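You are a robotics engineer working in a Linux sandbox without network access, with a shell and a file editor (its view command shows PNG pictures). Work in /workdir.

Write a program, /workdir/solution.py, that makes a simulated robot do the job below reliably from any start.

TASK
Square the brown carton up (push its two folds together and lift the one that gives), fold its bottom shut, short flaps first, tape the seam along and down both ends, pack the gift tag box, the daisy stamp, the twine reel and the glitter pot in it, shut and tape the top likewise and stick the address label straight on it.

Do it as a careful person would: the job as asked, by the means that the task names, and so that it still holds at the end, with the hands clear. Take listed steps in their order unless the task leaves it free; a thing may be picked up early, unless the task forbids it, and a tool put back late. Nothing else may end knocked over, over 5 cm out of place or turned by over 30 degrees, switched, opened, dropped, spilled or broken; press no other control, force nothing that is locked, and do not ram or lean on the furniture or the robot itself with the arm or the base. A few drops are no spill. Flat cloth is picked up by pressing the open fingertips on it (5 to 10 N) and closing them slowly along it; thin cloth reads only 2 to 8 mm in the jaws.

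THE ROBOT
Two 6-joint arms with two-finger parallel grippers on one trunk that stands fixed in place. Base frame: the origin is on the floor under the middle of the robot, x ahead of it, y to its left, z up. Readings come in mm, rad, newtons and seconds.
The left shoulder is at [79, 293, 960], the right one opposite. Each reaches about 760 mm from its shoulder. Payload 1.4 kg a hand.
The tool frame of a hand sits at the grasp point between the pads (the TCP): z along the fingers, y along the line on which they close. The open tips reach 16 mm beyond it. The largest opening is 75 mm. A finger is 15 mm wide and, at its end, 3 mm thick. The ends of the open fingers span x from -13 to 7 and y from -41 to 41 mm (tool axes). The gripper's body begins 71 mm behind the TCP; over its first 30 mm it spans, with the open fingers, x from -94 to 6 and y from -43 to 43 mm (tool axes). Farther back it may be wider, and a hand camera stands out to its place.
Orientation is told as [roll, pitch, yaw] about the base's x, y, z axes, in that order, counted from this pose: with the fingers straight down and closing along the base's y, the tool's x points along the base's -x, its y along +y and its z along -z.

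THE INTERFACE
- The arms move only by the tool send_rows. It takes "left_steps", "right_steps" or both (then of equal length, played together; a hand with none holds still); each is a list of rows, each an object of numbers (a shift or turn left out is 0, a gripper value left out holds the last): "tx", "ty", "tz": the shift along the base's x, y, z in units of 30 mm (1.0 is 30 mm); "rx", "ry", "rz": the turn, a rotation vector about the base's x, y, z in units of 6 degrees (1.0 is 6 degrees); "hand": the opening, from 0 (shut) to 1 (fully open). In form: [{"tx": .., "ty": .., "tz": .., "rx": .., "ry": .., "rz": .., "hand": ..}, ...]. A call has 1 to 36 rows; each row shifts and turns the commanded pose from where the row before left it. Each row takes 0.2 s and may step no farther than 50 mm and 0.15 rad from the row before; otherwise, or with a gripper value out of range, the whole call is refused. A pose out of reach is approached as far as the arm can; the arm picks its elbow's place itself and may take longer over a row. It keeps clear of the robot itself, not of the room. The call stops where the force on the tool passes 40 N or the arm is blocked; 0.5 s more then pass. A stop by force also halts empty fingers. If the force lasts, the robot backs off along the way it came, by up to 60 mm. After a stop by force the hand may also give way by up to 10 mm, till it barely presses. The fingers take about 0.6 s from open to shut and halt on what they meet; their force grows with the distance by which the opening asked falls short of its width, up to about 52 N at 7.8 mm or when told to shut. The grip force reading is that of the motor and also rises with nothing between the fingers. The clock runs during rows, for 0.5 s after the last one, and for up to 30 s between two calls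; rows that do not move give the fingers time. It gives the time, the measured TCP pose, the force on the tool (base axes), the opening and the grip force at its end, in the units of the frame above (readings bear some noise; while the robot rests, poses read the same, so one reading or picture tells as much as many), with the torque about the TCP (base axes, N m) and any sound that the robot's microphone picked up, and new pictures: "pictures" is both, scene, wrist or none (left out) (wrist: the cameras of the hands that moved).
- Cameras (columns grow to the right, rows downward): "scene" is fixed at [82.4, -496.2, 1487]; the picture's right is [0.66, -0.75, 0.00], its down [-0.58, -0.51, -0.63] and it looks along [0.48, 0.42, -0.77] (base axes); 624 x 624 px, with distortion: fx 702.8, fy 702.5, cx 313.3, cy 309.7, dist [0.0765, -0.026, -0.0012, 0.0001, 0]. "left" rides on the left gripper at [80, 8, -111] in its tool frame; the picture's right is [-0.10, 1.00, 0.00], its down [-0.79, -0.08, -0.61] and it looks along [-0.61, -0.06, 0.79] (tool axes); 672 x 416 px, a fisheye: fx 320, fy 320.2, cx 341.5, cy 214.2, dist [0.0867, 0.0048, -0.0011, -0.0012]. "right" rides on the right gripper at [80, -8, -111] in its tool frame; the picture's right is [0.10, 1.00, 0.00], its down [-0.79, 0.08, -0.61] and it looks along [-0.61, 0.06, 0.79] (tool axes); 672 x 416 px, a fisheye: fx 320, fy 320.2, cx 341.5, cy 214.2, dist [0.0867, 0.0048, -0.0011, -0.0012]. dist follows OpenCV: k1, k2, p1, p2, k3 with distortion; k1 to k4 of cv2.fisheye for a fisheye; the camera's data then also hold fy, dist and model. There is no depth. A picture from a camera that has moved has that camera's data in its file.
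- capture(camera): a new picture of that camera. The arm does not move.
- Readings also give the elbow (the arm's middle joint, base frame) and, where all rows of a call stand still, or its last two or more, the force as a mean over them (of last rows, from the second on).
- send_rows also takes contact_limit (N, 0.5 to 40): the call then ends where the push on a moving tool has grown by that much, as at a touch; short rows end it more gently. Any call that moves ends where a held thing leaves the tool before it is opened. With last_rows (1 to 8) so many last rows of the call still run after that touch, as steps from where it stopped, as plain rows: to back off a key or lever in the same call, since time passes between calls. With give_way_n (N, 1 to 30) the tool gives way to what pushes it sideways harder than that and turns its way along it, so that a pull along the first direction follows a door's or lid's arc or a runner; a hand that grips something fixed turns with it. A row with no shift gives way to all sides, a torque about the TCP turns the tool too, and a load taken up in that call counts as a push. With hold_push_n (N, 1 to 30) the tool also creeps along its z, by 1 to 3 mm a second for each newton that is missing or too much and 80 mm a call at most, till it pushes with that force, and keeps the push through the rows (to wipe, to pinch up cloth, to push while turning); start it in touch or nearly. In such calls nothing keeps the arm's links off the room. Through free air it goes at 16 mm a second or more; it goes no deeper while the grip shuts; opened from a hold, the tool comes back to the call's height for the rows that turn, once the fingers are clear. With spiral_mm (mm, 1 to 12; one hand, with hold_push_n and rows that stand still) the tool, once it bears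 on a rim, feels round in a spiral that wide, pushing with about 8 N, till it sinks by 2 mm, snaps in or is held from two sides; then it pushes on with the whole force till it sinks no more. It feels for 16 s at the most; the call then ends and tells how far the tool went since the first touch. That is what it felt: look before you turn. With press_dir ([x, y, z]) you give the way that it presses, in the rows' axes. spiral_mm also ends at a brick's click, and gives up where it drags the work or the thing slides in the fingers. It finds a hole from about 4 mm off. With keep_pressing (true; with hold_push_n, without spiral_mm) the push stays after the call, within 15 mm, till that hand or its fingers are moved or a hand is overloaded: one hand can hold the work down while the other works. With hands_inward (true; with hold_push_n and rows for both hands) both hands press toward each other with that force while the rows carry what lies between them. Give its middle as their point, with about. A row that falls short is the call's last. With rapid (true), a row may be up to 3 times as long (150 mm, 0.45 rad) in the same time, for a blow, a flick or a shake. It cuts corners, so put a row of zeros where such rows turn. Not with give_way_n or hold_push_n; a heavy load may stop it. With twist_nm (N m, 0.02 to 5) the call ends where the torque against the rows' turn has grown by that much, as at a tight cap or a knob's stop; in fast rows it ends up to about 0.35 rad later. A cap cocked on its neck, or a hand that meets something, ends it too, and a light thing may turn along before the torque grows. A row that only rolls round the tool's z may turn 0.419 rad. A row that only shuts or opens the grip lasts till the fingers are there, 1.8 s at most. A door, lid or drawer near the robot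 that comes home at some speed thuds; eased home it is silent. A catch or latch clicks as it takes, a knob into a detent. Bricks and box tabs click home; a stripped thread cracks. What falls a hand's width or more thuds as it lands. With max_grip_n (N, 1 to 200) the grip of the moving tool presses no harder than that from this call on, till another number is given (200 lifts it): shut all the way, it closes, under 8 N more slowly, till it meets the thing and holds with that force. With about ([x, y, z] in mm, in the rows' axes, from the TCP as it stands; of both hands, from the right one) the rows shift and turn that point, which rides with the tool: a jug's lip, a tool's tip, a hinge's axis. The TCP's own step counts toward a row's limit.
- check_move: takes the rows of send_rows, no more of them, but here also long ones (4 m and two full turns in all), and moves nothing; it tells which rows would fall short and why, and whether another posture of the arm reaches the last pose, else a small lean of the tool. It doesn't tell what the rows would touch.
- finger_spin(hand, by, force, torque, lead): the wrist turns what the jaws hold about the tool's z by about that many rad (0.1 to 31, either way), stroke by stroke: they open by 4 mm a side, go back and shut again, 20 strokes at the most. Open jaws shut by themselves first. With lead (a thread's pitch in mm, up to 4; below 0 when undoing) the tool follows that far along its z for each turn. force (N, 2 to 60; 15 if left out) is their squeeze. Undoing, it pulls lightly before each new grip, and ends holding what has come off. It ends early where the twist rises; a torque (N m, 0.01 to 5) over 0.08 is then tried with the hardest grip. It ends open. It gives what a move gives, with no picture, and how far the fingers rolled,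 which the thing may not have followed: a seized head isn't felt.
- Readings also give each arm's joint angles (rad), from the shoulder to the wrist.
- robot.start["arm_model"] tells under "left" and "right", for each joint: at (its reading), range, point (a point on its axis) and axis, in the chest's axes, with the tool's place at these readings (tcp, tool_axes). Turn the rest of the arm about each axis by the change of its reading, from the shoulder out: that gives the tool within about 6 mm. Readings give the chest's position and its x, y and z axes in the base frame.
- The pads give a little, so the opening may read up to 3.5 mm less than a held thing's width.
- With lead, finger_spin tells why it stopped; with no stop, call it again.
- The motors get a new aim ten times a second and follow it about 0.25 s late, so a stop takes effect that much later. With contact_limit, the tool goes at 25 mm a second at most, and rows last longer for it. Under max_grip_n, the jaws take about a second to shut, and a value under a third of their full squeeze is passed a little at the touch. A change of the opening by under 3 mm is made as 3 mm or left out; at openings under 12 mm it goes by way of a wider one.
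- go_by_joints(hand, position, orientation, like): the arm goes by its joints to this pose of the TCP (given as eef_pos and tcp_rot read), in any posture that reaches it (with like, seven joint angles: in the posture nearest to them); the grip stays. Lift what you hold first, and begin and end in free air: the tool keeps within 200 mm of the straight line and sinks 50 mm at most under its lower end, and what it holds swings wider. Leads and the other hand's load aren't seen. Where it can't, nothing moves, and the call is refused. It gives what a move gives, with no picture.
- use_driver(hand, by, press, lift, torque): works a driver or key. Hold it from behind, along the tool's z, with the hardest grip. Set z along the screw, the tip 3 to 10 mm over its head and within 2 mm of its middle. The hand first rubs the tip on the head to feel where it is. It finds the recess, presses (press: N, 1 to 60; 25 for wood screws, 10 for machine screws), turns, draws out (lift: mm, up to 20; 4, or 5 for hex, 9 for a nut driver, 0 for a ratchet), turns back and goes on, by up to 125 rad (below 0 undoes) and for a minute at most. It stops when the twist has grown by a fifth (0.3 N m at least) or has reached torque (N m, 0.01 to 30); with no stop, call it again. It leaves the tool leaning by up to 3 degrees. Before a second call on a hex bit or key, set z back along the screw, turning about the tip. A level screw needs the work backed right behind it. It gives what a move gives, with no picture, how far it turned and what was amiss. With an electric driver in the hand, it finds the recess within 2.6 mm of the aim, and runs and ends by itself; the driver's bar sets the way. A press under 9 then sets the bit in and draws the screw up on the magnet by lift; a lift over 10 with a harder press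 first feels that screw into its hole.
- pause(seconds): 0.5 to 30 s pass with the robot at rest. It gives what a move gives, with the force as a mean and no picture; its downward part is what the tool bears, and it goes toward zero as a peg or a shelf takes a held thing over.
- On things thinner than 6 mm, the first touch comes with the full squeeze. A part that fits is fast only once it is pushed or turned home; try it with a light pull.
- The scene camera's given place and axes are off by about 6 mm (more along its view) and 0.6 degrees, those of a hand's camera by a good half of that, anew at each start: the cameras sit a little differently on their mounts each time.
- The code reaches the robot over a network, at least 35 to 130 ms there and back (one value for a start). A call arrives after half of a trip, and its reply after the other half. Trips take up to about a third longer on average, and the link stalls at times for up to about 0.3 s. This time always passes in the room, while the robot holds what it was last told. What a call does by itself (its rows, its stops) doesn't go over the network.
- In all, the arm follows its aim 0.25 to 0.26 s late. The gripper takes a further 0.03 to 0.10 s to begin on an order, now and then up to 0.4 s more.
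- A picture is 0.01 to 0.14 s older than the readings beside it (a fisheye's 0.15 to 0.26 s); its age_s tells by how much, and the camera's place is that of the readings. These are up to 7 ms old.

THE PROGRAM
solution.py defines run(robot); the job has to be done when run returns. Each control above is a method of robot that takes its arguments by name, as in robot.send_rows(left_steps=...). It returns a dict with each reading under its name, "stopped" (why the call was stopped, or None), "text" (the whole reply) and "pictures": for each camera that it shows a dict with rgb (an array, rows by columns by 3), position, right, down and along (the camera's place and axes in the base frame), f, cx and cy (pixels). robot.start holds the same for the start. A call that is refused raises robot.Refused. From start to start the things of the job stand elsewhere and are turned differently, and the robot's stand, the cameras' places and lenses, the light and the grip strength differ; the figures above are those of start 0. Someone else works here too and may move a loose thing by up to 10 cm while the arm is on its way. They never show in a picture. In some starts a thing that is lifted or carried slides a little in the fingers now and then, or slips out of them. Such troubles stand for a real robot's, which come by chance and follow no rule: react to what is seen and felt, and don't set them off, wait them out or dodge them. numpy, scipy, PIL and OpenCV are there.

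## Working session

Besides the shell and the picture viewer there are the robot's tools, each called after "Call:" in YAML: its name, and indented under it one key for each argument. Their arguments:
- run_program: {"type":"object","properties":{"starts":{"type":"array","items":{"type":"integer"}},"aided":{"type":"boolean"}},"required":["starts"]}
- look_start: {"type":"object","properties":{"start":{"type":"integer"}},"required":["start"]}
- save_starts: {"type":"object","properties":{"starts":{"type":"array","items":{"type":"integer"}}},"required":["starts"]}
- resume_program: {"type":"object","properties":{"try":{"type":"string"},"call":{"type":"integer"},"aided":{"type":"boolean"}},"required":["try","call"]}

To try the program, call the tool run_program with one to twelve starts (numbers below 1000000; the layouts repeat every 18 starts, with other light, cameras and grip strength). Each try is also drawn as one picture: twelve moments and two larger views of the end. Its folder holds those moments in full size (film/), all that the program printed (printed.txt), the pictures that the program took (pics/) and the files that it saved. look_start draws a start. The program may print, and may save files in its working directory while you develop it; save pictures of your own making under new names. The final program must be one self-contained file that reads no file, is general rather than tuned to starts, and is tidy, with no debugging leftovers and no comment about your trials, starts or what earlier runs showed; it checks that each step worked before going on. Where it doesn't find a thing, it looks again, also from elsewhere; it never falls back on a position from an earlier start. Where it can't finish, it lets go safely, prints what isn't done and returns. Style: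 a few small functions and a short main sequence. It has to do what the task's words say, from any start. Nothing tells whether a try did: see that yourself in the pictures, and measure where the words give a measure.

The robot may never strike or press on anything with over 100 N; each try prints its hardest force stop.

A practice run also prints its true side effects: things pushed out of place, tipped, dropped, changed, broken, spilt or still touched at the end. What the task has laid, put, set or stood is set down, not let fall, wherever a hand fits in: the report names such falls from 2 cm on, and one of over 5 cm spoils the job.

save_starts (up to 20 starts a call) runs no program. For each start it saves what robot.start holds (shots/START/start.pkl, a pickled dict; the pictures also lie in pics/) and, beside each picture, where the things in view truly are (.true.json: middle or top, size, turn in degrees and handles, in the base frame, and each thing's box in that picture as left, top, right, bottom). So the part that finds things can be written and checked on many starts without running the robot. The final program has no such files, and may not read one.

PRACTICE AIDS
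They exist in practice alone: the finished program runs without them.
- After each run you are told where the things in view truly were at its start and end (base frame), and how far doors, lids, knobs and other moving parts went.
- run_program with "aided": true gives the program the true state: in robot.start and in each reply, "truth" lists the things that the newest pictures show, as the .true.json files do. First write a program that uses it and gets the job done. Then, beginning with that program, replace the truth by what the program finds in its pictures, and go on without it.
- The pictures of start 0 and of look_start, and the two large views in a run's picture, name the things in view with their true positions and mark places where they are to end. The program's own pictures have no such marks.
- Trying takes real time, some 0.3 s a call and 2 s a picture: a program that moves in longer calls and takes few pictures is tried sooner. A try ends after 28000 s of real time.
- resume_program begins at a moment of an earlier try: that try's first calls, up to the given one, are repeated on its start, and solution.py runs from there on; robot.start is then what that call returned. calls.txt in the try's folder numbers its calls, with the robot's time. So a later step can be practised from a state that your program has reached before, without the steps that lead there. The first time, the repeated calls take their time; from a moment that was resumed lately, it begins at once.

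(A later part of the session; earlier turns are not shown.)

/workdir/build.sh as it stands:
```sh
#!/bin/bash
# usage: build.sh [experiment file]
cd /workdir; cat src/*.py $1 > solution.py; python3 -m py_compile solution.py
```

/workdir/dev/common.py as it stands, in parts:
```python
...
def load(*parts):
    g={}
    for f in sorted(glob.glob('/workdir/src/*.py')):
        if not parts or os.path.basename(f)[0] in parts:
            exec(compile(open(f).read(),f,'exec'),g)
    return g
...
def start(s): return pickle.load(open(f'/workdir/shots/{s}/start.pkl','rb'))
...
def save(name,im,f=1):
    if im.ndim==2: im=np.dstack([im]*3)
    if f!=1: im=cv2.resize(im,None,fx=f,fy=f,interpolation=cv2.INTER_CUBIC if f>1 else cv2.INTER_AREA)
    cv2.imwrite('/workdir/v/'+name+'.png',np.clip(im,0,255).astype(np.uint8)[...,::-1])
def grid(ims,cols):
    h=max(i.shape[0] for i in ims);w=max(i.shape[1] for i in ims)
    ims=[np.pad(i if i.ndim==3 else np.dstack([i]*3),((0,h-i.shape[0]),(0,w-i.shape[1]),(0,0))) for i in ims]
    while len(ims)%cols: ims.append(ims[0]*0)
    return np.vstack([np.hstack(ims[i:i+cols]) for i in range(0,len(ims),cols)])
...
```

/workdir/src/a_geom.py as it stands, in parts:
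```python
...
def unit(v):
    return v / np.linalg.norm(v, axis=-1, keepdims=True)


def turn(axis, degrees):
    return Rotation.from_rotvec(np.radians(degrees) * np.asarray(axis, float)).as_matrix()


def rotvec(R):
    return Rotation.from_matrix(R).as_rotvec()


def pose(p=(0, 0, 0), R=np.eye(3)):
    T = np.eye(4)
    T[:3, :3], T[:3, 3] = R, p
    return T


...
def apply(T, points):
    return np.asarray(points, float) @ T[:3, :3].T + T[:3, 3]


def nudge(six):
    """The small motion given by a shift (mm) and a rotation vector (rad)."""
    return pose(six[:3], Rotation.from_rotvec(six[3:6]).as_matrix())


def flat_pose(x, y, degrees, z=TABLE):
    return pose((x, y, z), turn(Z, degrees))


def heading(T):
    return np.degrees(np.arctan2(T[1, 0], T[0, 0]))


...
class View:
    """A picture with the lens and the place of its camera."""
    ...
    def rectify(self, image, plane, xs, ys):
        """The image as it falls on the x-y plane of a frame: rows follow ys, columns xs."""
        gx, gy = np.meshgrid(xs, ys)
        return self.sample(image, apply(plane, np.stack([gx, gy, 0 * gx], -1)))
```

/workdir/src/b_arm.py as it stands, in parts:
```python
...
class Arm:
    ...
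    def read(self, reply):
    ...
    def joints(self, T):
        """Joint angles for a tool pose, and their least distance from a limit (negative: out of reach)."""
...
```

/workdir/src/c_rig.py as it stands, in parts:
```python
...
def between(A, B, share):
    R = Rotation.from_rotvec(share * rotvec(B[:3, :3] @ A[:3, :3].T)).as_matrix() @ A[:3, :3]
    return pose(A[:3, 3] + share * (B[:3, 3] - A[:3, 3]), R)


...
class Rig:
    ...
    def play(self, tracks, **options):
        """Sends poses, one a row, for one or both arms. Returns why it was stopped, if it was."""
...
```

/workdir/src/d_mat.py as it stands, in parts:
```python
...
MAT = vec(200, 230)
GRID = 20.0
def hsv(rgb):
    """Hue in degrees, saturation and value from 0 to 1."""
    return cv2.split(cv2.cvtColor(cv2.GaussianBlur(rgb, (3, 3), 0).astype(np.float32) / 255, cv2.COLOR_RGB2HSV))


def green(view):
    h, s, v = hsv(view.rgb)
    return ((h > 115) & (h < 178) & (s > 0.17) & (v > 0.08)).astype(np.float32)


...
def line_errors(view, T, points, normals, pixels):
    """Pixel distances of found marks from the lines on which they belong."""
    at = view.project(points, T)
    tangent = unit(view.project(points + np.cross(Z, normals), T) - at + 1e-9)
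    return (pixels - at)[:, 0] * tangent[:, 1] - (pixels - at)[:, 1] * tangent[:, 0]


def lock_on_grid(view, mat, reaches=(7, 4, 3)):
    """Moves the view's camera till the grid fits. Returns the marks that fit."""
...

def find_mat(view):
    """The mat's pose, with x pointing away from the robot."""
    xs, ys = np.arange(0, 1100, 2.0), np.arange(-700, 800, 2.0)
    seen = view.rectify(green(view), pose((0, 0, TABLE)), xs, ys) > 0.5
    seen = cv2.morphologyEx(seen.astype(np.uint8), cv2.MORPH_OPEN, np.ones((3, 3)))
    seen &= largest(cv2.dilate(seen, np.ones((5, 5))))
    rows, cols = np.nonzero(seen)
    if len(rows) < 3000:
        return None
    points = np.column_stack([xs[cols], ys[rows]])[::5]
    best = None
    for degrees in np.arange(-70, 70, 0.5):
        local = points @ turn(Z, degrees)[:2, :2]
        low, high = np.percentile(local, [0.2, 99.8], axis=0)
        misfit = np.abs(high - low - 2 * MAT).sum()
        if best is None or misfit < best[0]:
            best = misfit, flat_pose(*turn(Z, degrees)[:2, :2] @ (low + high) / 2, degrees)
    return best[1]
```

View /workdir/v/a.png

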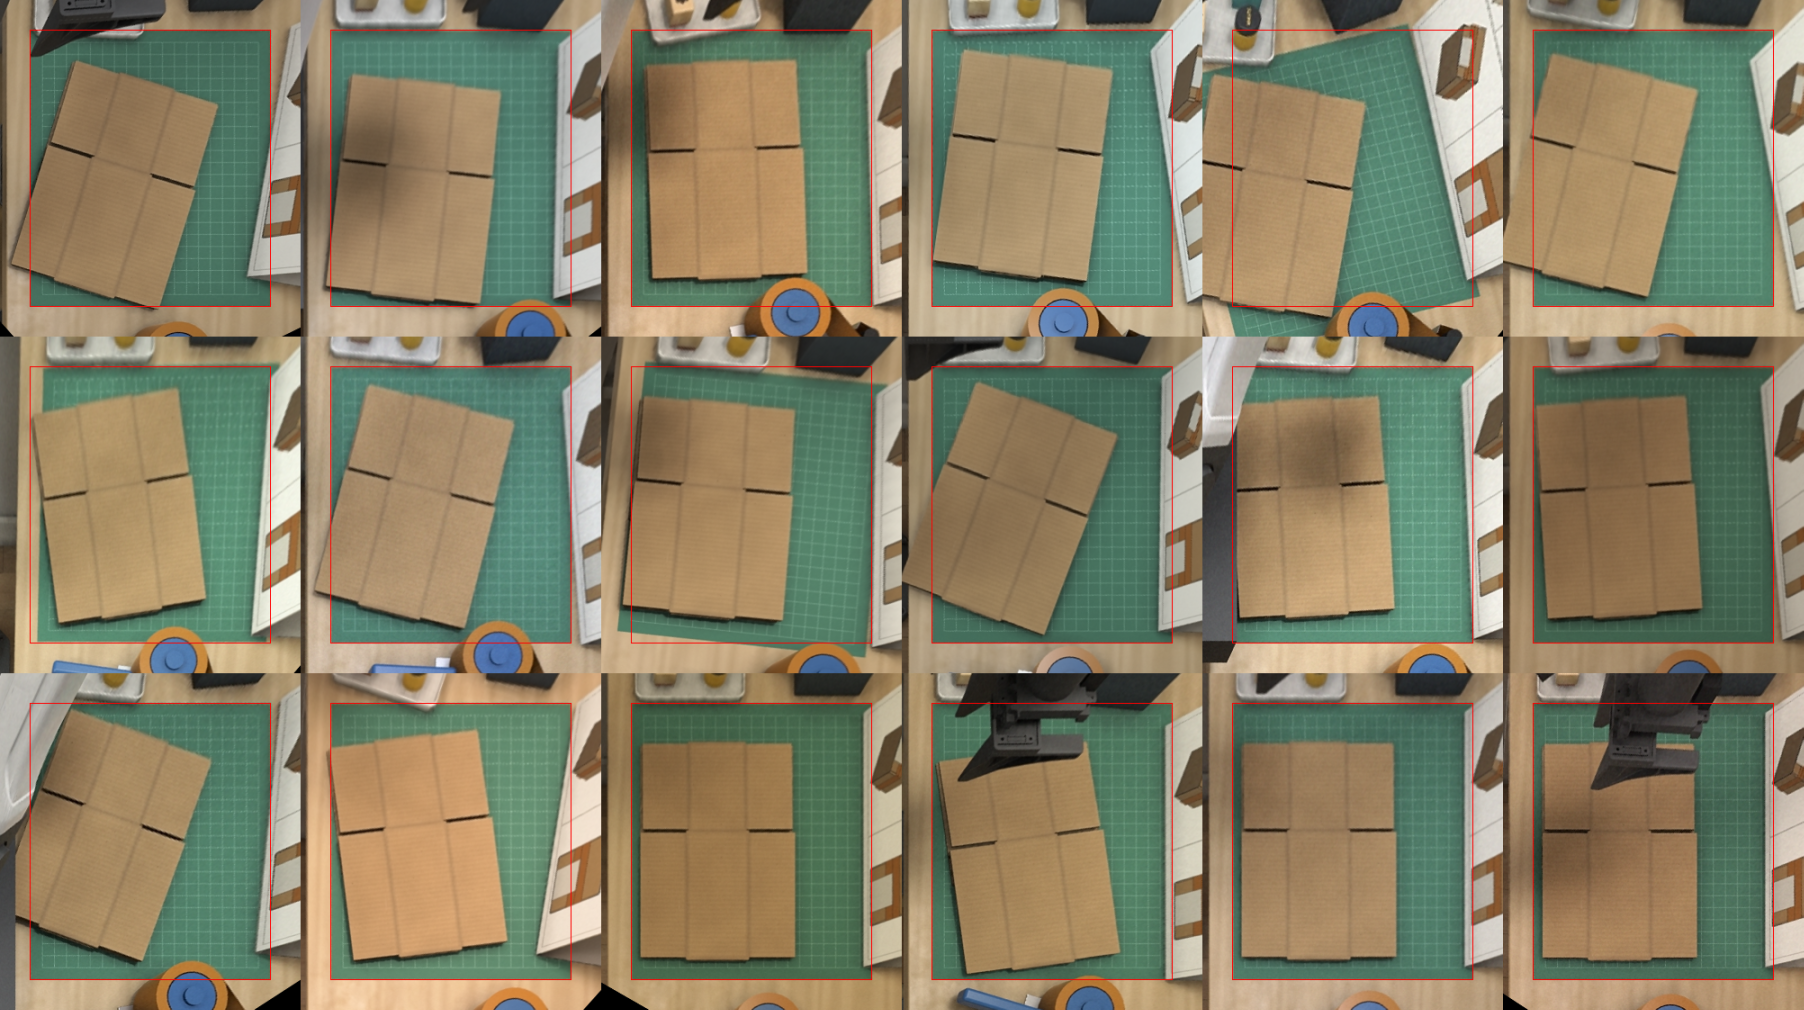

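```bash
cd /workdir; python3 - <<'E'
s=open('src/d_mat.py').read()
s=s[:s.index('def find_mat')]+'''def find_mat(view):
    """The mat's pose, with x pointing away from the robot. Corrects the view's camera by the grid."""
    xs, ys = np.arange(0, 1100, 2.0), np.arange(-700, 800, 2.0)
    seen = view.rectify(green(view), pose((0, 0, TABLE)), xs, ys) > 0.5
    seen = cv2.morphologyEx(seen.astype(np.uint8), cv2.MORPH_OPEN, np.ones((3, 3)))
    rows, cols = np.nonzero(seen)
    if len(rows) < 3000:
        return None
    points = np.column_stack([xs[cols], ys[rows]])[::3]
    best = 0, None
    for degrees in np.arange(-70, 70, 0.5):
        R = turn(Z, degrees)[:2, :2]
        score, middle = 0, []
        for values, half in zip((points @ R).T, MAT.astype(int)):
            counts = np.bincount((values + 1500).astype(int), minlength=3000).astype(float)
            rise = np.convolve(counts, np.r_[np.ones(6), -2 * np.ones(6)], "same")
            fall = np.convolve(counts, np.r_[-2 * np.ones(6), np.ones(6)], "same")
            both = rise[:-2 * half] + fall[2 * half:]
            score += both.max()
            middle.append(both.argmax() + half - 1500)
        if score > best[0]:
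            best = score, flat_pose(*R @ middle, degrees)
    mat = best[1]
    if not lock_on_grid(view, mat):
        return None
    slip = view.told @ inv(view.T)
    yaw = flat_pose(0, 0, heading(slip), 0)
    moved = np.mean([apply(slip, p) - apply(yaw, p) for p in (mat[:3, 3], view.T[:3, 3])], axis=0)
    back = pose(moved * (1, 1, 0), yaw[:3, :3])
    view.T = back @ view.T
    return back @ mat
'''
open('src/d_mat.py','w').write(s)
E
cat > dev/t4.py <<'E'
from common import *
globals().update(load('a','b','c','d'))
for s in range(18):
    v=View(start(s)['pictures']['scene'])
    mat=find_mat(v)
    d=v.T@inv(v.told)
    print(s,mat[:2,3],round(heading(mat),1),'cam shift',v.T[:3,3]-v.told[:3,3],np.degrees(rotvec(d[:3,:3])))
E
cd dev; python3 t4.py
cat > e_cal.py <<'E'

def run(robot):
    import pickle
    rig=Rig(robot)
    sv=View(robot.start['pictures']['scene']); mat=find_mat(sv)
    rng=np.random.default_rng(1)
    out=[]
    for arm in rig.arms[::-1]:
        other=rig.arms[0] if arm is rig.arms[1] else rig.arms[1]
        rig.raw({other:pose((280,-other.sign*380,980),DOWN)})
        mount=inv(arm.reading)@View(robot.start['pictures'][arm.side]).told
        n=0
        while n<16:
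            R=turn(Z,np.degrees(arm.q[0])*0+heading(mat)+arm.sign*20+rng.uniform(-80,80))@DOWN
            R=turn(Y,rng.uniform(-45,10))@turn(X,rng.uniform(-35,35))@R
            T=pose(apply(mat,(rng.uniform(-250,60),rng.uniform(-300,300),rng.uniform(90,220))),R)
            if arm.joints(T)[1]<0.12 or T[0,3]<200: continue
            C=T@mount
            d=unit(C[:3,2]-0.3*C[:3,1])
            if d[2]>-0.5: continue
            hit=apply(inv(mat),C[:3,3]+d*(TABLE-C[2,3])/d[2])
            if not(-50<hit[0]<170 and abs(hit[1])<190): continue
            if min(arm.joints(between(arm.aim,T,s))[1] for s in np.linspace(0,1,12))<0.03: continue
            st=rig.raw({arm:T},speed=40)
            rig.play({arm:[T]*2},pictures='wrist')
            out.append(dict(side=arm.side,reply=rig.reply,aim=T))
            print(arm.side,st,np.round(gap(T,arm.reading),1),arm.force)
            n+=1
    pickle.dump((robot.start,out),open('cal.pkl','wb'))
E
../build.sh dev/e_cal.py
```

```text
0 [ 530.64 -158.69] -0.0 cam shift [ 1.67  2.58 -5.7 ] [-0.4   0.26 -0.  ]
1 [ 430.38 -150.8 ] 0.2 cam shift [ 0.39  1.3  -2.72] [-0.24  0.07 -0.  ]
2 [437.13 -93.19] -0.2 cam shift [-0.38 -0.42 -1.74] [ 0.07 -0.06 -0.  ]
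3 [ 543.32 -145.55] -0.1 cam shift [ 0.24  2.5  -2.71] [-0.45  0.04 -0.  ]
4 [ 596.37 -201.46] -0.7 cam shift [ 3.87  1.06 -3.66] [-0.17  0.63 -0.  ]
5 [588.43 236.16] 44.8 cam shift [-1.31 -3.07 -0.33] [ 0.48 -0.2  -0.  ]
6 [ 461.81 -137.81] 0.4 cam shift [-0.41 -0.73  3.75] [ 0.14 -0.08 -0.  ]
7 [ 543.9  -193.55] -0.4 cam shift [ 0.55 -2.11  9.44] [0.34 0.09 0.  ]
8 [ 482.28 -194.67] 0.3 cam shift [-0.47 -1.84  2.55] [ 0.36 -0.09 -0.  ]
9 [ 464.06 -143.8 ] -0.1 cam shift [ 1.38 -1.43 -1.25] [0.2 0.2 0. ]
10 [ 379.94 -155.77] -0.0 cam shift [ 1.69 -1.65 -6.68] [0.3 0.3 0. ]
11 [ 578.95 -154.21] -0.1 cam shift [-3.27 -0.56 -3.66] [ 0.09 -0.54 -0.  ]
12 [447.86 -98.36] -0.5 cam shift [ 1.67 -1.27  1.75] [0.25 0.33 0.  ]
13 [573.41 177.84] 45.8 cam shift [-12.94   3.19  12.31] [-0.54 -2.21  0.01]
14 [593.29 234.17] 44.8 cam shift [  1.11   1.08 -11.77] [-0.16  0.17 -0.  ]
15 [ 579.94 -194.5 ] -0.3 cam shift [-0.39  1.29 -1.04] [-0.2  -0.06  0.  ]
16 [ 473.77 -194.89] 0.1 cam shift [ 0.01  1.32 -4.24] [-0.21  0.   -0.  ]
17 [ 488.85 -184.5 ] 0.7 cam shift [-1.17  4.06  3.3 ] [-0.59 -0.17  0.  ]
```

Call:
run_program:
  starts: [16,5]

```text
start 16: the program ran to its end; ended at 106 s after 66 calls; force stops 0; side effects: none; picture: runs/004_start16/film.png
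truly, at the start (base frame, mm): brown carton middle [425.0, -140.0, 742.0], turned -90.0 degrees; gift tag box middle [422.0, 160.0, 758.0], turned -90.0 degrees; brown carton inside top [380.0, -140.0, 818.0], turned -90.0 degrees; daisy stamp middle [338.0, 83.0, 756.0], turned -90.0 degrees; twine reel middle [338.0, 167.0, 761.0], turned -90.0 degrees; glitter pot middle [422.0, 75.0, 761.0], turned -90.0 degrees; address label middle [579.0, 105.0, 815.0], turned -90.0 degrees; brown carton left bottom flap middle [340.0, -110.0, 748.0], turned to 0.0 degrees (shut 90.0, open 0.0); brown carton front bottom flap middle [336.0, -140.0, 742.0], turned to 0.0 degrees (shut 90.0, open 0.0); picking tray middle [380.0, 125.0, 746.0], turned -90.0 degrees; brown carton left wall middle [425.0, -110.0, 748.0], turned to 2.0 degrees (shut 90.0, open 0.0); brown carton back bottom flap middle [336.0, -290.0, 751.0], turned to 0.0 degrees (shut 90.0, open 0.0); brown carton left top flap middle [510.0, -110.0, 748.0], turned to 0.0 degrees (shut 90.0, open 0.0); brown carton back wall middle [425.0, -290.0, 751.0], turned to 178.0 degrees (shut 90.0, open 0.0); brown carton front top flap middle [514.0, -140.0, 742.0], turned to 0.0 degrees (shut 90.0, open 0.0); brown carton right bottom flap middle [340.0, -320.0, 744.0], turned to -0.0 degrees (shut 90.0, open 0.0)
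truly, at the end (base frame, mm): brown carton middle [425.0, -140.0, 742.0], turned -90.0 degrees; gift tag box middle [422.0, 160.0, 758.0], turned -90.0 degrees; brown carton inside top [380.0, -140.0, 818.0], turned -90.0 degrees; daisy stamp middle [338.0, 83.0, 756.0], turned -90.0 degrees; twine reel middle [338.0, 167.0, 761.0], turned -90.0 degrees; glitter pot middle [422.0, 75.0, 761.0], turned -90.0 degrees; address label middle [579.0, 105.0, 815.0], turned -90.0 degrees; picking tray middle [380.0, 125.0, 746.0], turned -90.0 degrees; brown carton left bottom flap middle [340.0, -110.0, 748.0], turned to 0.0 degrees (shut 90.0, open 0.0); brown carton left wall middle [425.0, -110.0, 748.0], turned to 2.0 degrees (shut 90.0, open 0.0); brown carton front bottom flap middle [336.0, -140.0, 742.0], turned to 0.0 degrees (shut 90.0, open 0.0); brown carton left top flap middle [510.0, -110.0, 748.0], turned to 0.0 degrees (shut 90.0, open 0.0); label feeder middle [605.0, 105.0, 777.0], turned -90.0 degrees; brown carton right bottom flap middle [340.0, -320.0, 744.0], turned to -0.0 degrees (shut 90.0, open 0.0); brown carton back bottom flap middle [336.0, -290.0, 751.0], turned to 0.0 degrees (shut 90.0, open 0.0); brown carton front top flap middle [514.0, -140.0, 742.0], turned to 0.0 degrees (shut 90.0, open 0.0)
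truly, parts that move: brown carton left bottom flap turns from 90 (shut) to 0 (open) degrees: 0 at the start, 0 to 0 on the way, 0 at the end; brown carton front bottom flap turns from 90 (shut) to 0 (open) degrees: 0 at the start, 0 to 0 on the way, 0 at the end; brown carton left wall turns from 90 (shut) to 0 (open) degrees: 2 at the start, 2 to 2 on the way, 2 at the end; brown carton back bottom flap turns from 90 (shut) to 0 (open) degrees: 0 at the start, 0 to 0 on the way, 0 at the end; brown carton left top flap turns from 90 (shut) to 0 (open) degrees: 0 at the start, 0 to 0 on the way, 0 at the end; brown carton back wall turns from 90 (shut) to 0 (open) degrees: 178 at the start, 178 to 178 on the way, 178 at the end; brown carton front top flap turns from 90 (shut) to 0 (open) degrees: 0 at the start, 0 to 0 on the way, 0 at the end; brown carton right bottom flap turns from 90 (shut) to 0 (open) degrees: -0 at the start, -0 to -0 on the way, -0 at the end
right None [1.  0.5] [2.3 0.8 1.3]
right None [5.8 1. ] [-1.7 -1.1 -1.1]
right None [4.  0.4] [-4.3 -3.  -1.3]
right None [3.8 1.2] [2.7 2.6 0.2]
right None [4.6 0.9] [-4.3 -1.9  0.8]
right None [2.8 1. ] [1.8 1.6 0. ]
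right None [3.1 0.8] [-4.6  0.8 -0.3]
right None [4.2 0.3] [ 3.5  0.  -1.1]
right None [4.  0.4] [ 2.6  1.1 -0.3]
right None [1.6 0.7] [ 3.5 -0.3  0. ]
right None [3.4 0.4] [-2.7 -1.2  0.7]
right None [5.5 0.9] [ 0.2  0.5 -1. ]
right None [5.1 0.7] [ 0.1 -0.6  1.2]
right None [8.7 1.4] [-2.6 -0.5  0.6]
right None [1.  0.5] [ 3.7  1.9 -0.3]
right None [2.5 0.5] [-1.6 -1.5  0. ]
left None [3.3 0.5] [0.5 0.9 1.4]
left None [5.3 0.3] [-3.5  2.3  0.6]
left None [6.6 1.7] [-3.1  1.   0.6]
left None [11.1  1.4] [ 5.1 -2.5 -0.7]
left None [8.9 1. ] [ 5.8 -3.4  0.6]
left None [4.8 1. ] [-0.6  5.2 -1.4]
left None [4.4 1. ] [-5.2  3.4 -0.5]
left None [4.2 0.9] [ 1.8 -2.9 -1.2]
left None [5.1 0.7] [-3.3  1.4  0.8]
left None [4.2 1. ] [-4.   5.8 -0.8]
left None [5.1 0.6] [ 2.  -2.1 -0.9]
left None [4.6 0.6] [-1.   1.7  0.5]
left None [4.1 1. ] [-1.   0.9  0.8]
left None [5.4 1.2] [ 1.5 -3.8 -0.7]
left None [1.7 0.9] [-4.4  1.6 -1.3]
left None [2.8 1.2] [ 4.1 -1.2 -0.6]

start 5: the program ran to its end; ended at 102 s after 66 calls; force stops 0; side effects: none; picture: runs/004_start5/film.png
truly, at the start (base frame, mm): brown carton middle [495.0, 227.0, 742.0], turned -59.0 degrees; gift tag box middle [295.0, 446.0, 758.0], turned -56.0 degrees; brown carton inside top [456.0, 204.0, 818.0], turned -59.0 degrees; daisy stamp middle [270.0, 335.0, 756.0], turned -56.0 degrees; twine reel middle [222.0, 404.0, 761.0], turned -56.0 degrees; glitter pot middle [344.0, 376.0, 761.0], turned -56.0 degrees; address label middle [430.0, 505.0, 815.0], turned -49.0 degrees; picking tray middle [281.0, 393.0, 746.0], turned -56.0 degrees; brown carton left bottom flap middle [406.0, 209.0, 748.0], turned to 0.0 degrees (shut 90.0, open 0.0); brown carton left wall middle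 [479.0, 253.0, 748.0], turned to 2.0 degrees (shut 90.0, open 0.0); label feeder middle [450.0, 522.0, 777.0], turned -49.0 degrees; brown carton front bottom flap middle [418.0, 181.0, 742.0], turned to 0.0 degrees (shut 90.0, open 0.0); brown carton back bottom flap middle [495.0, 53.0, 751.0], turned to 0.0 degrees (shut 90.0, open 0.0); brown carton left top flap middle [552.0, 296.0, 748.0], turned to 0.0 degrees (shut 90.0, open 0.0); brown carton right bottom flap middle [514.0, 29.0, 744.0], turned to -0.0 degrees (shut 90.0, open 0.0); brown carton front top flap middle [571.0, 272.0, 742.0], turned to 0.0 degrees (shut 90.0, open 0.0)
truly, at the end (base frame, mm): brown carton middle [495.0, 227.0, 742.0], turned -59.0 degrees; gift tag box middle [295.0, 446.0, 758.0], turned -56.0 degrees; brown carton inside top [456.0, 204.0, 818.0], turned -59.0 degrees; daisy stamp middle [270.0, 335.0, 756.0], turned -56.0 degrees; twine reel middle [222.0, 404.0, 761.0], turned -56.0 degrees; glitter pot middle [344.0, 376.0, 761.0], turned -56.0 degrees; address label middle [430.0, 505.0, 815.0], turned -49.0 degrees; brown carton left top flap middle [552.0, 296.0, 748.0], turned to 0.0 degrees (shut 90.0, open 0.0); brown carton front top flap middle [571.0, 272.0, 742.0], turned to 0.0 degrees (shut 90.0, open 0.0); brown carton left wall middle [479.0, 253.0, 748.0], turned to 2.0 degrees (shut 90.0, open 0.0); brown carton back top flap middle [648.0, 144.0, 751.0], turned to 0.0 degrees (shut 90.0, open 0.0); brown carton left bottom flap middle [406.0, 209.0, 748.0], turned to 0.0 degrees (shut 90.0, open 0.0); brown carton front bottom flap middle [418.0, 181.0, 742.0], turned to 0.0 degrees (shut 90.0, open 0.0); brown carton back wall middle [572.0, 98.0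, 751.0], turned to 178.0 degrees (shut 90.0, open 0.0); carton leaflet middle [803.0, 435.0, 873.0], turned -35.0 degrees; label feeder middle [450.0, 522.0, 777.0], turned -49.0 degrees
truly, parts that move: brown carton left bottom flap turns from 90 (shut) to 0 (open) degrees: 0 at the start, 0 to 0 on the way, 0 at the end; brown carton left wall turns from 90 (shut) to 0 (open) degrees: 2 at the start, 2 to 2 on the way, 2 at the end; brown carton front bottom flap turns from 90 (shut) to 0 (open) degrees: 0 at the start, 0 to 0 on the way, 0 at the end; brown carton back bottom flap turns from 90 (shut) to 0 (open) degrees: 0 at the start, 0 to 0 on the way, 0 at the end; brown carton left top flap turns from 90 (shut) to 0 (open) degrees: 0 at the start, 0 to 0 on the way, 0 at the end; brown carton right bottom flap turns from 90 (shut) to 0 (open) degrees: -0 at the start, -0 to -0 on the way, -0 at the end; brown carton front top flap turns from 90 (shut) to 0 (open) degrees: 0 at the start, 0 to 0 on the way, 0 at the end; brown carton back wall turns from 90 (shut) to 0 (open) degrees: 178 at the start, 178 to 178 on the way, 178 at the end
right None [4.7 0.7] [-4.6 -4.6  0.4]
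right None [11.6  1.5] [-1.4 -0.7 -1.8]
right None [6.6 0.3] [-5.4 -4.4 -0.6]
right None [8.4 0.8] [3.6 5.5 0.1]
right None [9.8 1.1] [ 1.   1.8 -2.3]
right None [4.7 0.6] [-4.2 -4.8  0.8]
right None [9.5 1.2] [2.8 3.2 0.5]
right None [4.3 0.7] [-5.  -2.7 -1.4]
right None [5.6 1. ] [-4.4 -2.7 -0.4]
right None [7.5 0.4] [-5.4 -3.9 -0.4]
right None [4.9 0.3] [ 4.1  4.5 -0.6]
right None [3.9 1. ] [-5.8 -3.2 -1.8]
right None [9.  1.2] [ 4.4  4.6 -0.3]
right None [4.1 0.6] [-4.4 -3.   0.5]
right None [10.9  1.4] [ 3.3  5.8 -0.3]
right None [4.8 0.8] [-5.1 -4.4 -1.8]
left None [5.1 0.8] [-2.1  2.1 -0.3]
left None [4.8 0.6] [-4.5 -1.  -1.1]
left None [1.7 0.3] [-4.1 -2.4 -0.9]
left None [3.3 0.8] [-5.4  0.2 -1. ]
left None [4.  0.8] [1.5 0.  1.4]
left None [1.3 0.8] [-2.8 -2.6 -0.6]
left None [3.3 0.7] [-2.5  0.5  0.3]
left None [5.6 1.1] [3.9 0.7 0.5]
left None [6.9 0.6] [-1.7  0.4  0.5]
left None [4.7 0.8] [ 5.2 -0.3 -0.1]
left None [4.5 1.2] [-0.3 -0.8  1.6]
left None [3.8 0.9] [-5.5  1.9 -0.9]
left None [4.4 1.1] [ 2.8  0.1 -0.1]
left None [6.6 0.4] [-4.   1.9 -0.4]
left None [5.1 1. ] [-6.2  1.7 -1. ]
left None [3.3 0.9] [-4.7 -2.1 -1.1]
```

```bash
cd /workdir; ls runs/004_start16; cat >> src/d_mat.py <<'E'


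def tan(view):
    h, s, v = hsv(view.rgb)
    return ((h > 15) & (h < 55) & (s > 0.24) & (v > 0.2)).astype(np.float32)


def mat_map(view, mat):
    """The table seen from above, 2 mm a pixel: 1 on the bare mat, -1 off it, 0 where unknown."""
    span = np.arange(-500, 500, 2.0)
    chart = view.rectify(green(view) - tan(view), mat, span, span)
    chart[np.abs(span) > MAT[1]] = -1
    chart[:, np.abs(span) > MAT[0]] = -1
    return chart


def lock_hand_view(view, mat, chart, doubt):
    """Corrects a hand camera that may be off by doubt degrees. Returns the grid marks that fit."""
    kind = (green(view) - tan(view))[4::8, 4::8]
    rows, cols = np.nonzero(kind)
    if (kind > 0).sum() < 150:
        return None
    rays = view.rays(np.column_stack([cols, rows]) * 8 + 4) @ view.T[:3, :3]
    kind = kind[rows, cols]

    def shown(T, image):
        T = inv(mat) @ T
        d = rays @ T[:3, :3].T
        hit = (T[:2, 3] + d[:, :2] * T[2, 3] / np.maximum(-d[:, 2:], 0.02) + 500) / 2
        hit = np.clip(hit, 0, 499).astype(np.float32)[:, None]
        return cv2.remap(image, hit[..., 0], hit[..., 1], cv2.INTER_LINEAR)[:, 0]

    soft = cv2.GaussianBlur(chart, (0, 0), 2.5)
    turns = np.radians(np.arange(-doubt, doubt + 0.1, 2))
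    tries = [view.T @ nudge(vec(0, 0, 0, a, b, c)) for a in turns for b in turns for c in turns]
    coarse = max(tries, key=lambda T: shown(T, soft) @ kind)

    def misfit(k):
        return np.r_[(shown(coarse @ nudge(k * vec(1, 1, 1, 0.004, 0.004, 0.004) - 10 * vec(1, 1, 1, 0.004, 0.004, 0.004)), soft) - kind) / 2, (k[:3] - 10) / 5]

    k = least_squares(misfit, np.full(6, 10.0), diff_step=0.03, max_nfev=15).x - 10
    view.T = coarse @ nudge(k * vec(1, 1, 1, 0.004, 0.004, 0.004))
    marks = lock_on_grid(view, mat)
    score = shown(view.T, soft) @ kind
    rivals = [shown(pose(GRID * mat[:3, :3] @ way) @ view.T, soft) @ kind for way in (X, -X, Y, -Y)]
    return marks if score > max(rivals) + 10 else None
E
cat > dev/t5.py <<'E'
from common import *
import time
globals().update(load('a','b','c','d'))
res={}
for d in sys.argv[1:]:
  st,out=pickle.load(open(f'/workdir/runs/{d}/cal.pkl','rb'))
  sv=View(st['pictures']['scene']); mat=find_mat(sv); chart=mat_map(sv,mat)
  for o in out:
    a=Arm(o['side']);a.read(o['reply'])
    v=View(o['reply']['pictures'][o['side']])
    t=time.time();m=lock_hand_view(v,mat,chart,8)
    mount=inv(a.reading)@v.told
    T=v.T@inv(mount)
    e=line_errors(v,v.T,*m) if m else np.zeros(1)
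    print(o['side'][0],len(e),e.std().round(2),'dp',T[:3,3]-a.reading[:3,3],'dr',np.degrees(rotvec(T[:3,:3]@a.reading[:3,:3].T)),'dq',np.degrees(a.joints(T)[0]-a.joints(a.reading)[0]),round(time.time()-t,1))
    if m: res.setdefault((d,o['side']),[]).append((a.q,a.reading,mount,v,m,a.force,o['aim']))
pickle.dump({k:[(q,r,mo,v.T,m,f,aim) for q,r,mo,v,m,f,aim in x] for k,x in res.items()},open('/workdir/dev/calres.pkl','wb'))
E
cd dev; python3 t5.py 004_start16 004_start5
```

```text
cal.pkl
calls.txt
film
film.png
pics
printed.txt
solution.py
r 176 0.22 dp [-8.21  3.55  8.58] dr [ 0.47 -3.43 -2.  ] dq [ 1.97 -5.9   2.78 -1.03 -2.26  3.33] 0.2
r 246 0.17 dp [-13.42   6.     6.77] dr [ 1.16 -2.97 -2.19] dq [ 2.33 -5.86  4.92 -3.22 -2.41  3.97] 0.2
r 231 0.13 dp [-6.22  6.55  0.24] dr [ 0.61 -4.48 -1.85] dq [ 1.79 -4.63  7.58 -6.44 -1.93  3.51] 0.2
r 95 0.53 dp [-8.13 12.12 -2.28] dr [ 4.28 -1.21 -0.03] dq [ 1.59 -1.74  2.55 -3.51  1.12  2.54] 0.2
r 198 0.11 dp [-12.35  10.45  -5.38] dr [ 0.64 -4.63 -1.37] dq [ 2.09 -6.02 11.34 -8.9  -1.15  3.6 ] 0.2
r 92 0.4 dp [-11.12  -4.84   9.12] dr [ 7.8  -3.3  -2.17] dq [-0.03 -7.81  9.94 -8.95  1.52  3.52] 0.2
r 197 0.1 dp [-5.23  3.46  4.  ] dr [-0.39 -3.88 -1.92] dq [ 0.74 -4.13  6.54 -6.19 -1.34  2.31] 0.2
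r 1 0.0 dp [-4.97  2.87  5.02] dr [ 0.27 -4.34 -1.94] dq [ 0.9  -4.01  6.26 -5.93 -1.52  2.52] 0.2
r 230 0.18 dp [-6.31  4.95  1.99] dr [-0.12 -3.97 -1.84] dq [ 1.43 -4.83  5.46 -4.62 -1.56  2.95] 0.2
r 103 0.5 dp [-17.12   7.01  -1.6 ] dr [ 2.22 -5.67 -3.63] dq [ 2.99 -7.26  9.5  -7.38 -3.1   5.94] 0.2
r 110 0.42 dp [-4.67  4.74 -5.47] dr [ 2.32 -5.   -2.39] dq [ 0.8  -3.51  7.53 -8.7  -0.28  3.35] 0.2
r 222 0.15 dp [-4.96  3.36  4.31] dr [-0.23 -4.08 -1.85] dq [ 1.09 -4.54  5.15 -4.36 -1.58  2.55] 0.2
r 150 0.15 dp [-24.15   0.86   3.75] dr [-0.7  -4.01 -1.8 ] dq [-0.14 -8.02 10.11 -5.99 -0.8   1.47] 0.2
r 229 0.11 dp [-10.77   6.59  -1.62] dr [ 0.24 -4.17 -1.96] dq [ 1.13 -7.42 13.63 -9.85 -1.08  2.98] 0.2
r 83 0.49 dp [-1.66 17.43 12.36] dr [-2.84  0.34 -1.95] dq [ 4.12  0.76 -3.51  4.44 -4.58  4.94] 0.2
r 79 0.48 dp [-7.09  1.53  2.58] dr [ 3.7  -3.97 -1.3 ] dq [ 0.45 -4.85  6.52 -5.81  0.72  2.21] 0.2
l 112 0.26 dp [-8.69  4.55 -6.5 ] dr [4.19 0.72 2.95] dq [-2.8   0.44 -0.46  3.44  4.59 -4.24] 0.2
l 159 0.12 dp [-8.81  8.67 -5.04] dr [1.08 1.52 2.73] dq [ 0.09 -0.57  1.56  0.99  1.58 -2.14] 0.2
l 208 0.12 dp [-12.05   8.84  -6.16] dr [2.59 1.41 2.17] dq [-0.11 -1.62  4.04 -0.61  1.96 -2.21] 0.2
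l 104 0.36 dp [ -7.14   1.1  -16.06] dr [ 3.57 -1.06  4.97] dq [-2.03  0.43  2.68 -1.97  6.65 -4.15] 0.2
l 176 0.16 dp [ -9.78   7.94 -13.99] dr [2.98 1.35 2.83] dq [-0.84 -1.86  4.81 -1.16  2.56 -3.16] 0.2
l 160 0.2 dp [-1.83 11.6  -1.79] dr [ 1.07 -2.2   1.95] dq [-0.49 -1.83  4.27 -0.25  2.26 -3.22] 0.2
l 179 0.12 dp [-12.38   9.47  -6.36] dr [2.68 0.78 2.37] dq [-0.33 -2.75  6.07 -1.68  2.07 -2.65] 0.2
l 82 0.38 dp [-7.41  5.39  6.27] dr [ 5.04 -1.84  1.77] dq [-2.75  2.37 -3.17  7.5   3.27 -5.91] 0.2
l 85 0.41 dp [-8.28  3.45 -4.  ] dr [5.64 2.29 2.4 ] dq [-2.23  0.81 -2.86  6.83  5.06 -2.4 ] 0.2
l 147 0.38 dp [ -6.8   10.44 -11.03] dr [ 4.08 -0.83  2.51] dq [-1.07  0.21  1.77  1.22  3.85 -2.96] 0.2
l 96 0.42 dp [-12.08   3.03   6.57] dr [5.76 0.15 2.23] dq [-3.35  1.12 -3.12  7.53  5.05 -5.08] 0.2
l 119 0.15 dp [-3.12 13.07 -1.48] dr [ 1.28 -1.17  2.38] dq [-0.13 -0.88  1.96  0.9   2.32 -2.4 ] 0.2
l 101 0.32 dp [-5.63 11.86 -9.64] dr [ 3.89 -1.25  2.19] dq [-1.11  0.4   1.46  1.27  3.32 -3.19] 0.2
l 81 0.4 dp [-6.43 11.5  -0.79] dr [2.43 0.58 2.04] dq [-0.14 -0.14  0.39  2.89  1.48 -2.16] 0.2
l 231 0.16 dp [-11.67  10.22  -4.26] dr [2.13 0.92 2.53] dq [-0.08 -2.2   4.2  -0.11  1.81 -2.37] 0.2
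l 70 0.28 dp [-12.05   3.21  -0.63] dr [7.28 0.23 2.61] dq [-3.39  1.22 -2.61  6.75  6.19 -5.6 ] 0.2
r 1 0.0 dp [-16.78 -22.5   -2.42] dr [-0.66  0.59 -1.19] dq [ 0.01 -5.17  9.53 -3.51 -0.82  0.88] 0.2
r 243 0.22 dp [-3.42 -5.17 -1.05] dr [-0.59  0.38 -1.2 ] dq [ 0.07 -0.71  1.16  0.28 -0.77  1.02] 0.2
r 210 0.2 dp [-2.8  -7.24 -2.41] dr [-0.53  0.64 -1.14] dq [-0.12 -1.29  2.51 -0.4  -0.65  0.79] 0.2
r 142 0.18 dp [-1.77 -7.81 -5.21] dr [-0.76  0.49 -1.16] dq [-0.05 -0.76  2.01 -0.23 -0.75  0.83] 0.2
r 261 0.21 dp [-3.28 -5.38 -2.62] dr [-0.68  0.33 -1.21] dq [ 0.15 -0.73  1.5   0.08 -0.96  0.98] 0.2
r 233 0.19 dp [-3.38 -6.72 -2.  ] dr [-0.26  0.62 -1.16] dq [-0.1  -1.06  1.98 -0.21 -0.65  0.87] 0.2
r 166 0.19 dp [-1.32 -7.49 -3.07] dr [-0.82  0.3  -1.46] dq [-0.08 -0.67  1.53  0.07 -0.91  1.07] 0.2
r 184 0.27 dp [-3.39 -5.67  1.02] dr [-0.16  0.73 -1.38] dq [-0.22 -0.78  0.68  0.64 -0.57  1.05] 0.2
r 221 0.27 dp [-2.27 -8.49  1.69] dr [-0.61  0.81 -1.63] dq [-0.39 -0.93  0.81  0.86 -0.81  0.98] 0.2
r 237 0.16 dp [-1.46 -8.25 -1.42] dr [-0.53  0.8  -1.42] dq [-0.32 -1.1   1.88  0.04 -0.6   0.93] 0.2
r 139 0.5 dp [-12.98 -10.34  -2.27] dr [ 0.31  1.05 -2.94] dq [ 0.54 -2.33  3.51 -0.01 -1.26  3.47] 0.2
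r 227 0.19 dp [-2.24 -4.91  1.23] dr [-0.22  0.51 -1.38] dq [-0.25 -0.68  0.66  0.45 -0.58  0.98] 0.2
r 201 0.22 dp [-1.37 -6.29 -0.55] dr [-0.48  0.49 -1.38] dq [-0.3  -0.64  0.94  0.37 -0.61  0.88] 0.2
r 1 0.0 dp [-15.54 -20.63  -0.31] dr [-0.69  0.52 -1.31] dq [-0.47 -6.05 10.16 -3.35 -0.62  0.6 ] 0.2
r 71 0.47 dp [ 9.98 -0.8   4.4 ] dr [-3.01  2.03  2.26] dq [-1.17  2.81 -7.45  7.4   1.56 -3.2 ] 0.2
r 212 0.17 dp [-3.36 -5.77 -1.5 ] dr [-0.49  0.44 -1.26] dq [ 0.07 -1.04  1.81 -0.07 -0.8   1.07] 0.2
l 241 0.21 dp [ 1.66 -2.78 -0.53] dr [-2.2  -0.99  2.09] dq [ 0.53 -0.24 -0.05 -0.48 -1.19 -2.15] 0.2
l 1 0.0 dp [-10.73  11.73   1.8 ] dr [-2.4  -0.89  1.56] dq [ 3.06 -1.97  2.37 -0.69 -2.95  0.04] 0.2
l 193 0.15 dp [ 4.85 -1.63  0.84] dr [-1.92 -1.23  2.2 ] dq [ 0.44  0.42 -0.71 -0.35 -1.83 -2.24] 0.2
l 251 0.14 dp [3.84 0.32 0.49] dr [-1.68 -0.52  2.53] dq [ 0.77  0.05  0.01 -0.77 -1.42 -2.  ] 0.2
l 160 0.19 dp [ 2.65 -3.46 -0.3 ] dr [-2.35 -1.43  1.85] dq [ 0.58 -0.3   0.   -0.72 -1.25 -2.16] 0.2
l 186 0.26 dp [ 5.14 -0.34  2.36] dr [-2.01 -0.49  1.95] dq [ 0.4   0.5  -0.43 -0.69 -1.82 -2.18] 0.2
l 201 0.14 dp [ 3.62 -1.04 -0.75] dr [-2.44 -1.81  1.56] dq [ 0.63 -0.08 -0.35 -0.41 -1.74 -2.16] 0.2
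l 280 0.17 dp [ 2.97 -0.32  1.28] dr [-1.91  0.05  1.97] dq [ 0.53  0.14  0.17 -0.62 -1.53 -1.94] 0.2
l 196 0.24 dp [3.25 0.59 0.66] dr [-1.55 -0.47  2.58] dq [ 0.74 -0.21  0.47 -0.9  -1.38 -1.98] 0.2
l 173 0.15 dp [ 3.71 -3.39 -1.77] dr [-2.   -1.94  1.83] dq [ 0.32 -0.04 -0.19 -0.59 -1.72 -2.19] 0.2
l 286 0.16 dp [3.83 0.66 1.99] dr [-2.12 -0.38  1.73] dq [ 0.36  0.53 -0.19 -0.55 -1.81 -1.94] 0.2
l 219 0.13 dp [ 2.89 -1.   -0.87] dr [-1.79 -1.16  2.43] dq [ 0.65 -0.36  0.55 -1.05 -1.46 -1.99] 0.2
l 102 0.14 dp [ 3.15 -0.88  0.03] dr [-2.54 -0.99  1.55] dq [ 0.79 -0.14 -0.19 -0.39 -1.66 -1.89] 0.2
l 240 0.15 dp [0.62 0.84 0.13] dr [-2.42 -0.84  1.61] dq [ 0.54 -0.47  1.12 -1.21 -1.51 -2.05] 0.2
l 287 0.2 dp [ 2.12  0.65 -0.28] dr [-2.35 -0.66  1.76] dq [ 0.66 -0.46  0.96 -1.08 -1.4  -2.  ] 0.2
l 273 0.19 dp [2.55 0.4  1.75] dr [-2.01  0.36  1.73] dq [ 0.44  0.15  0.27 -0.81 -1.49 -2.11] 0.2
```

```bash
cd /workdir/dev; cat > t6.py <<'E'
from common import *
G=load('a','b','c','d');globals().update(G)
st,out=pickle.load(open(f'/workdir/runs/004_start16/cal.pkl','rb'))
sv=View(st['pictures']['scene']); mat=find_mat(sv); chart=mat_map(sv,mat)
ims=[]
G['lock_on_grid']=lambda *a:None
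for i in (3,5,14,23,26,31):
    o=out[i]
    v=View(o['reply']['pictures'][o['side']])
    lock_hand_view(v,mat,chart,8)
    span=np.arange(-500,500,2.0)
    r=v.rectify(v.rgb,mat,span,span)
    r[cv2.Canny(((chart>0.2)*255).astype(np.uint8),50,100)>0]=(255,0,0)
    k=np.dstack([tan(v)*255,green(v)*255,0*tan(v)]).astype(np.uint8)
    ims+=[cv2.resize(v.rgb,(484,300)),cv2.resize(k,(484,300)),r[100:400,100:400]]
save('a',grid(ims,3),0.8)
E
python3 t6.py
```

```text
(no output)
```

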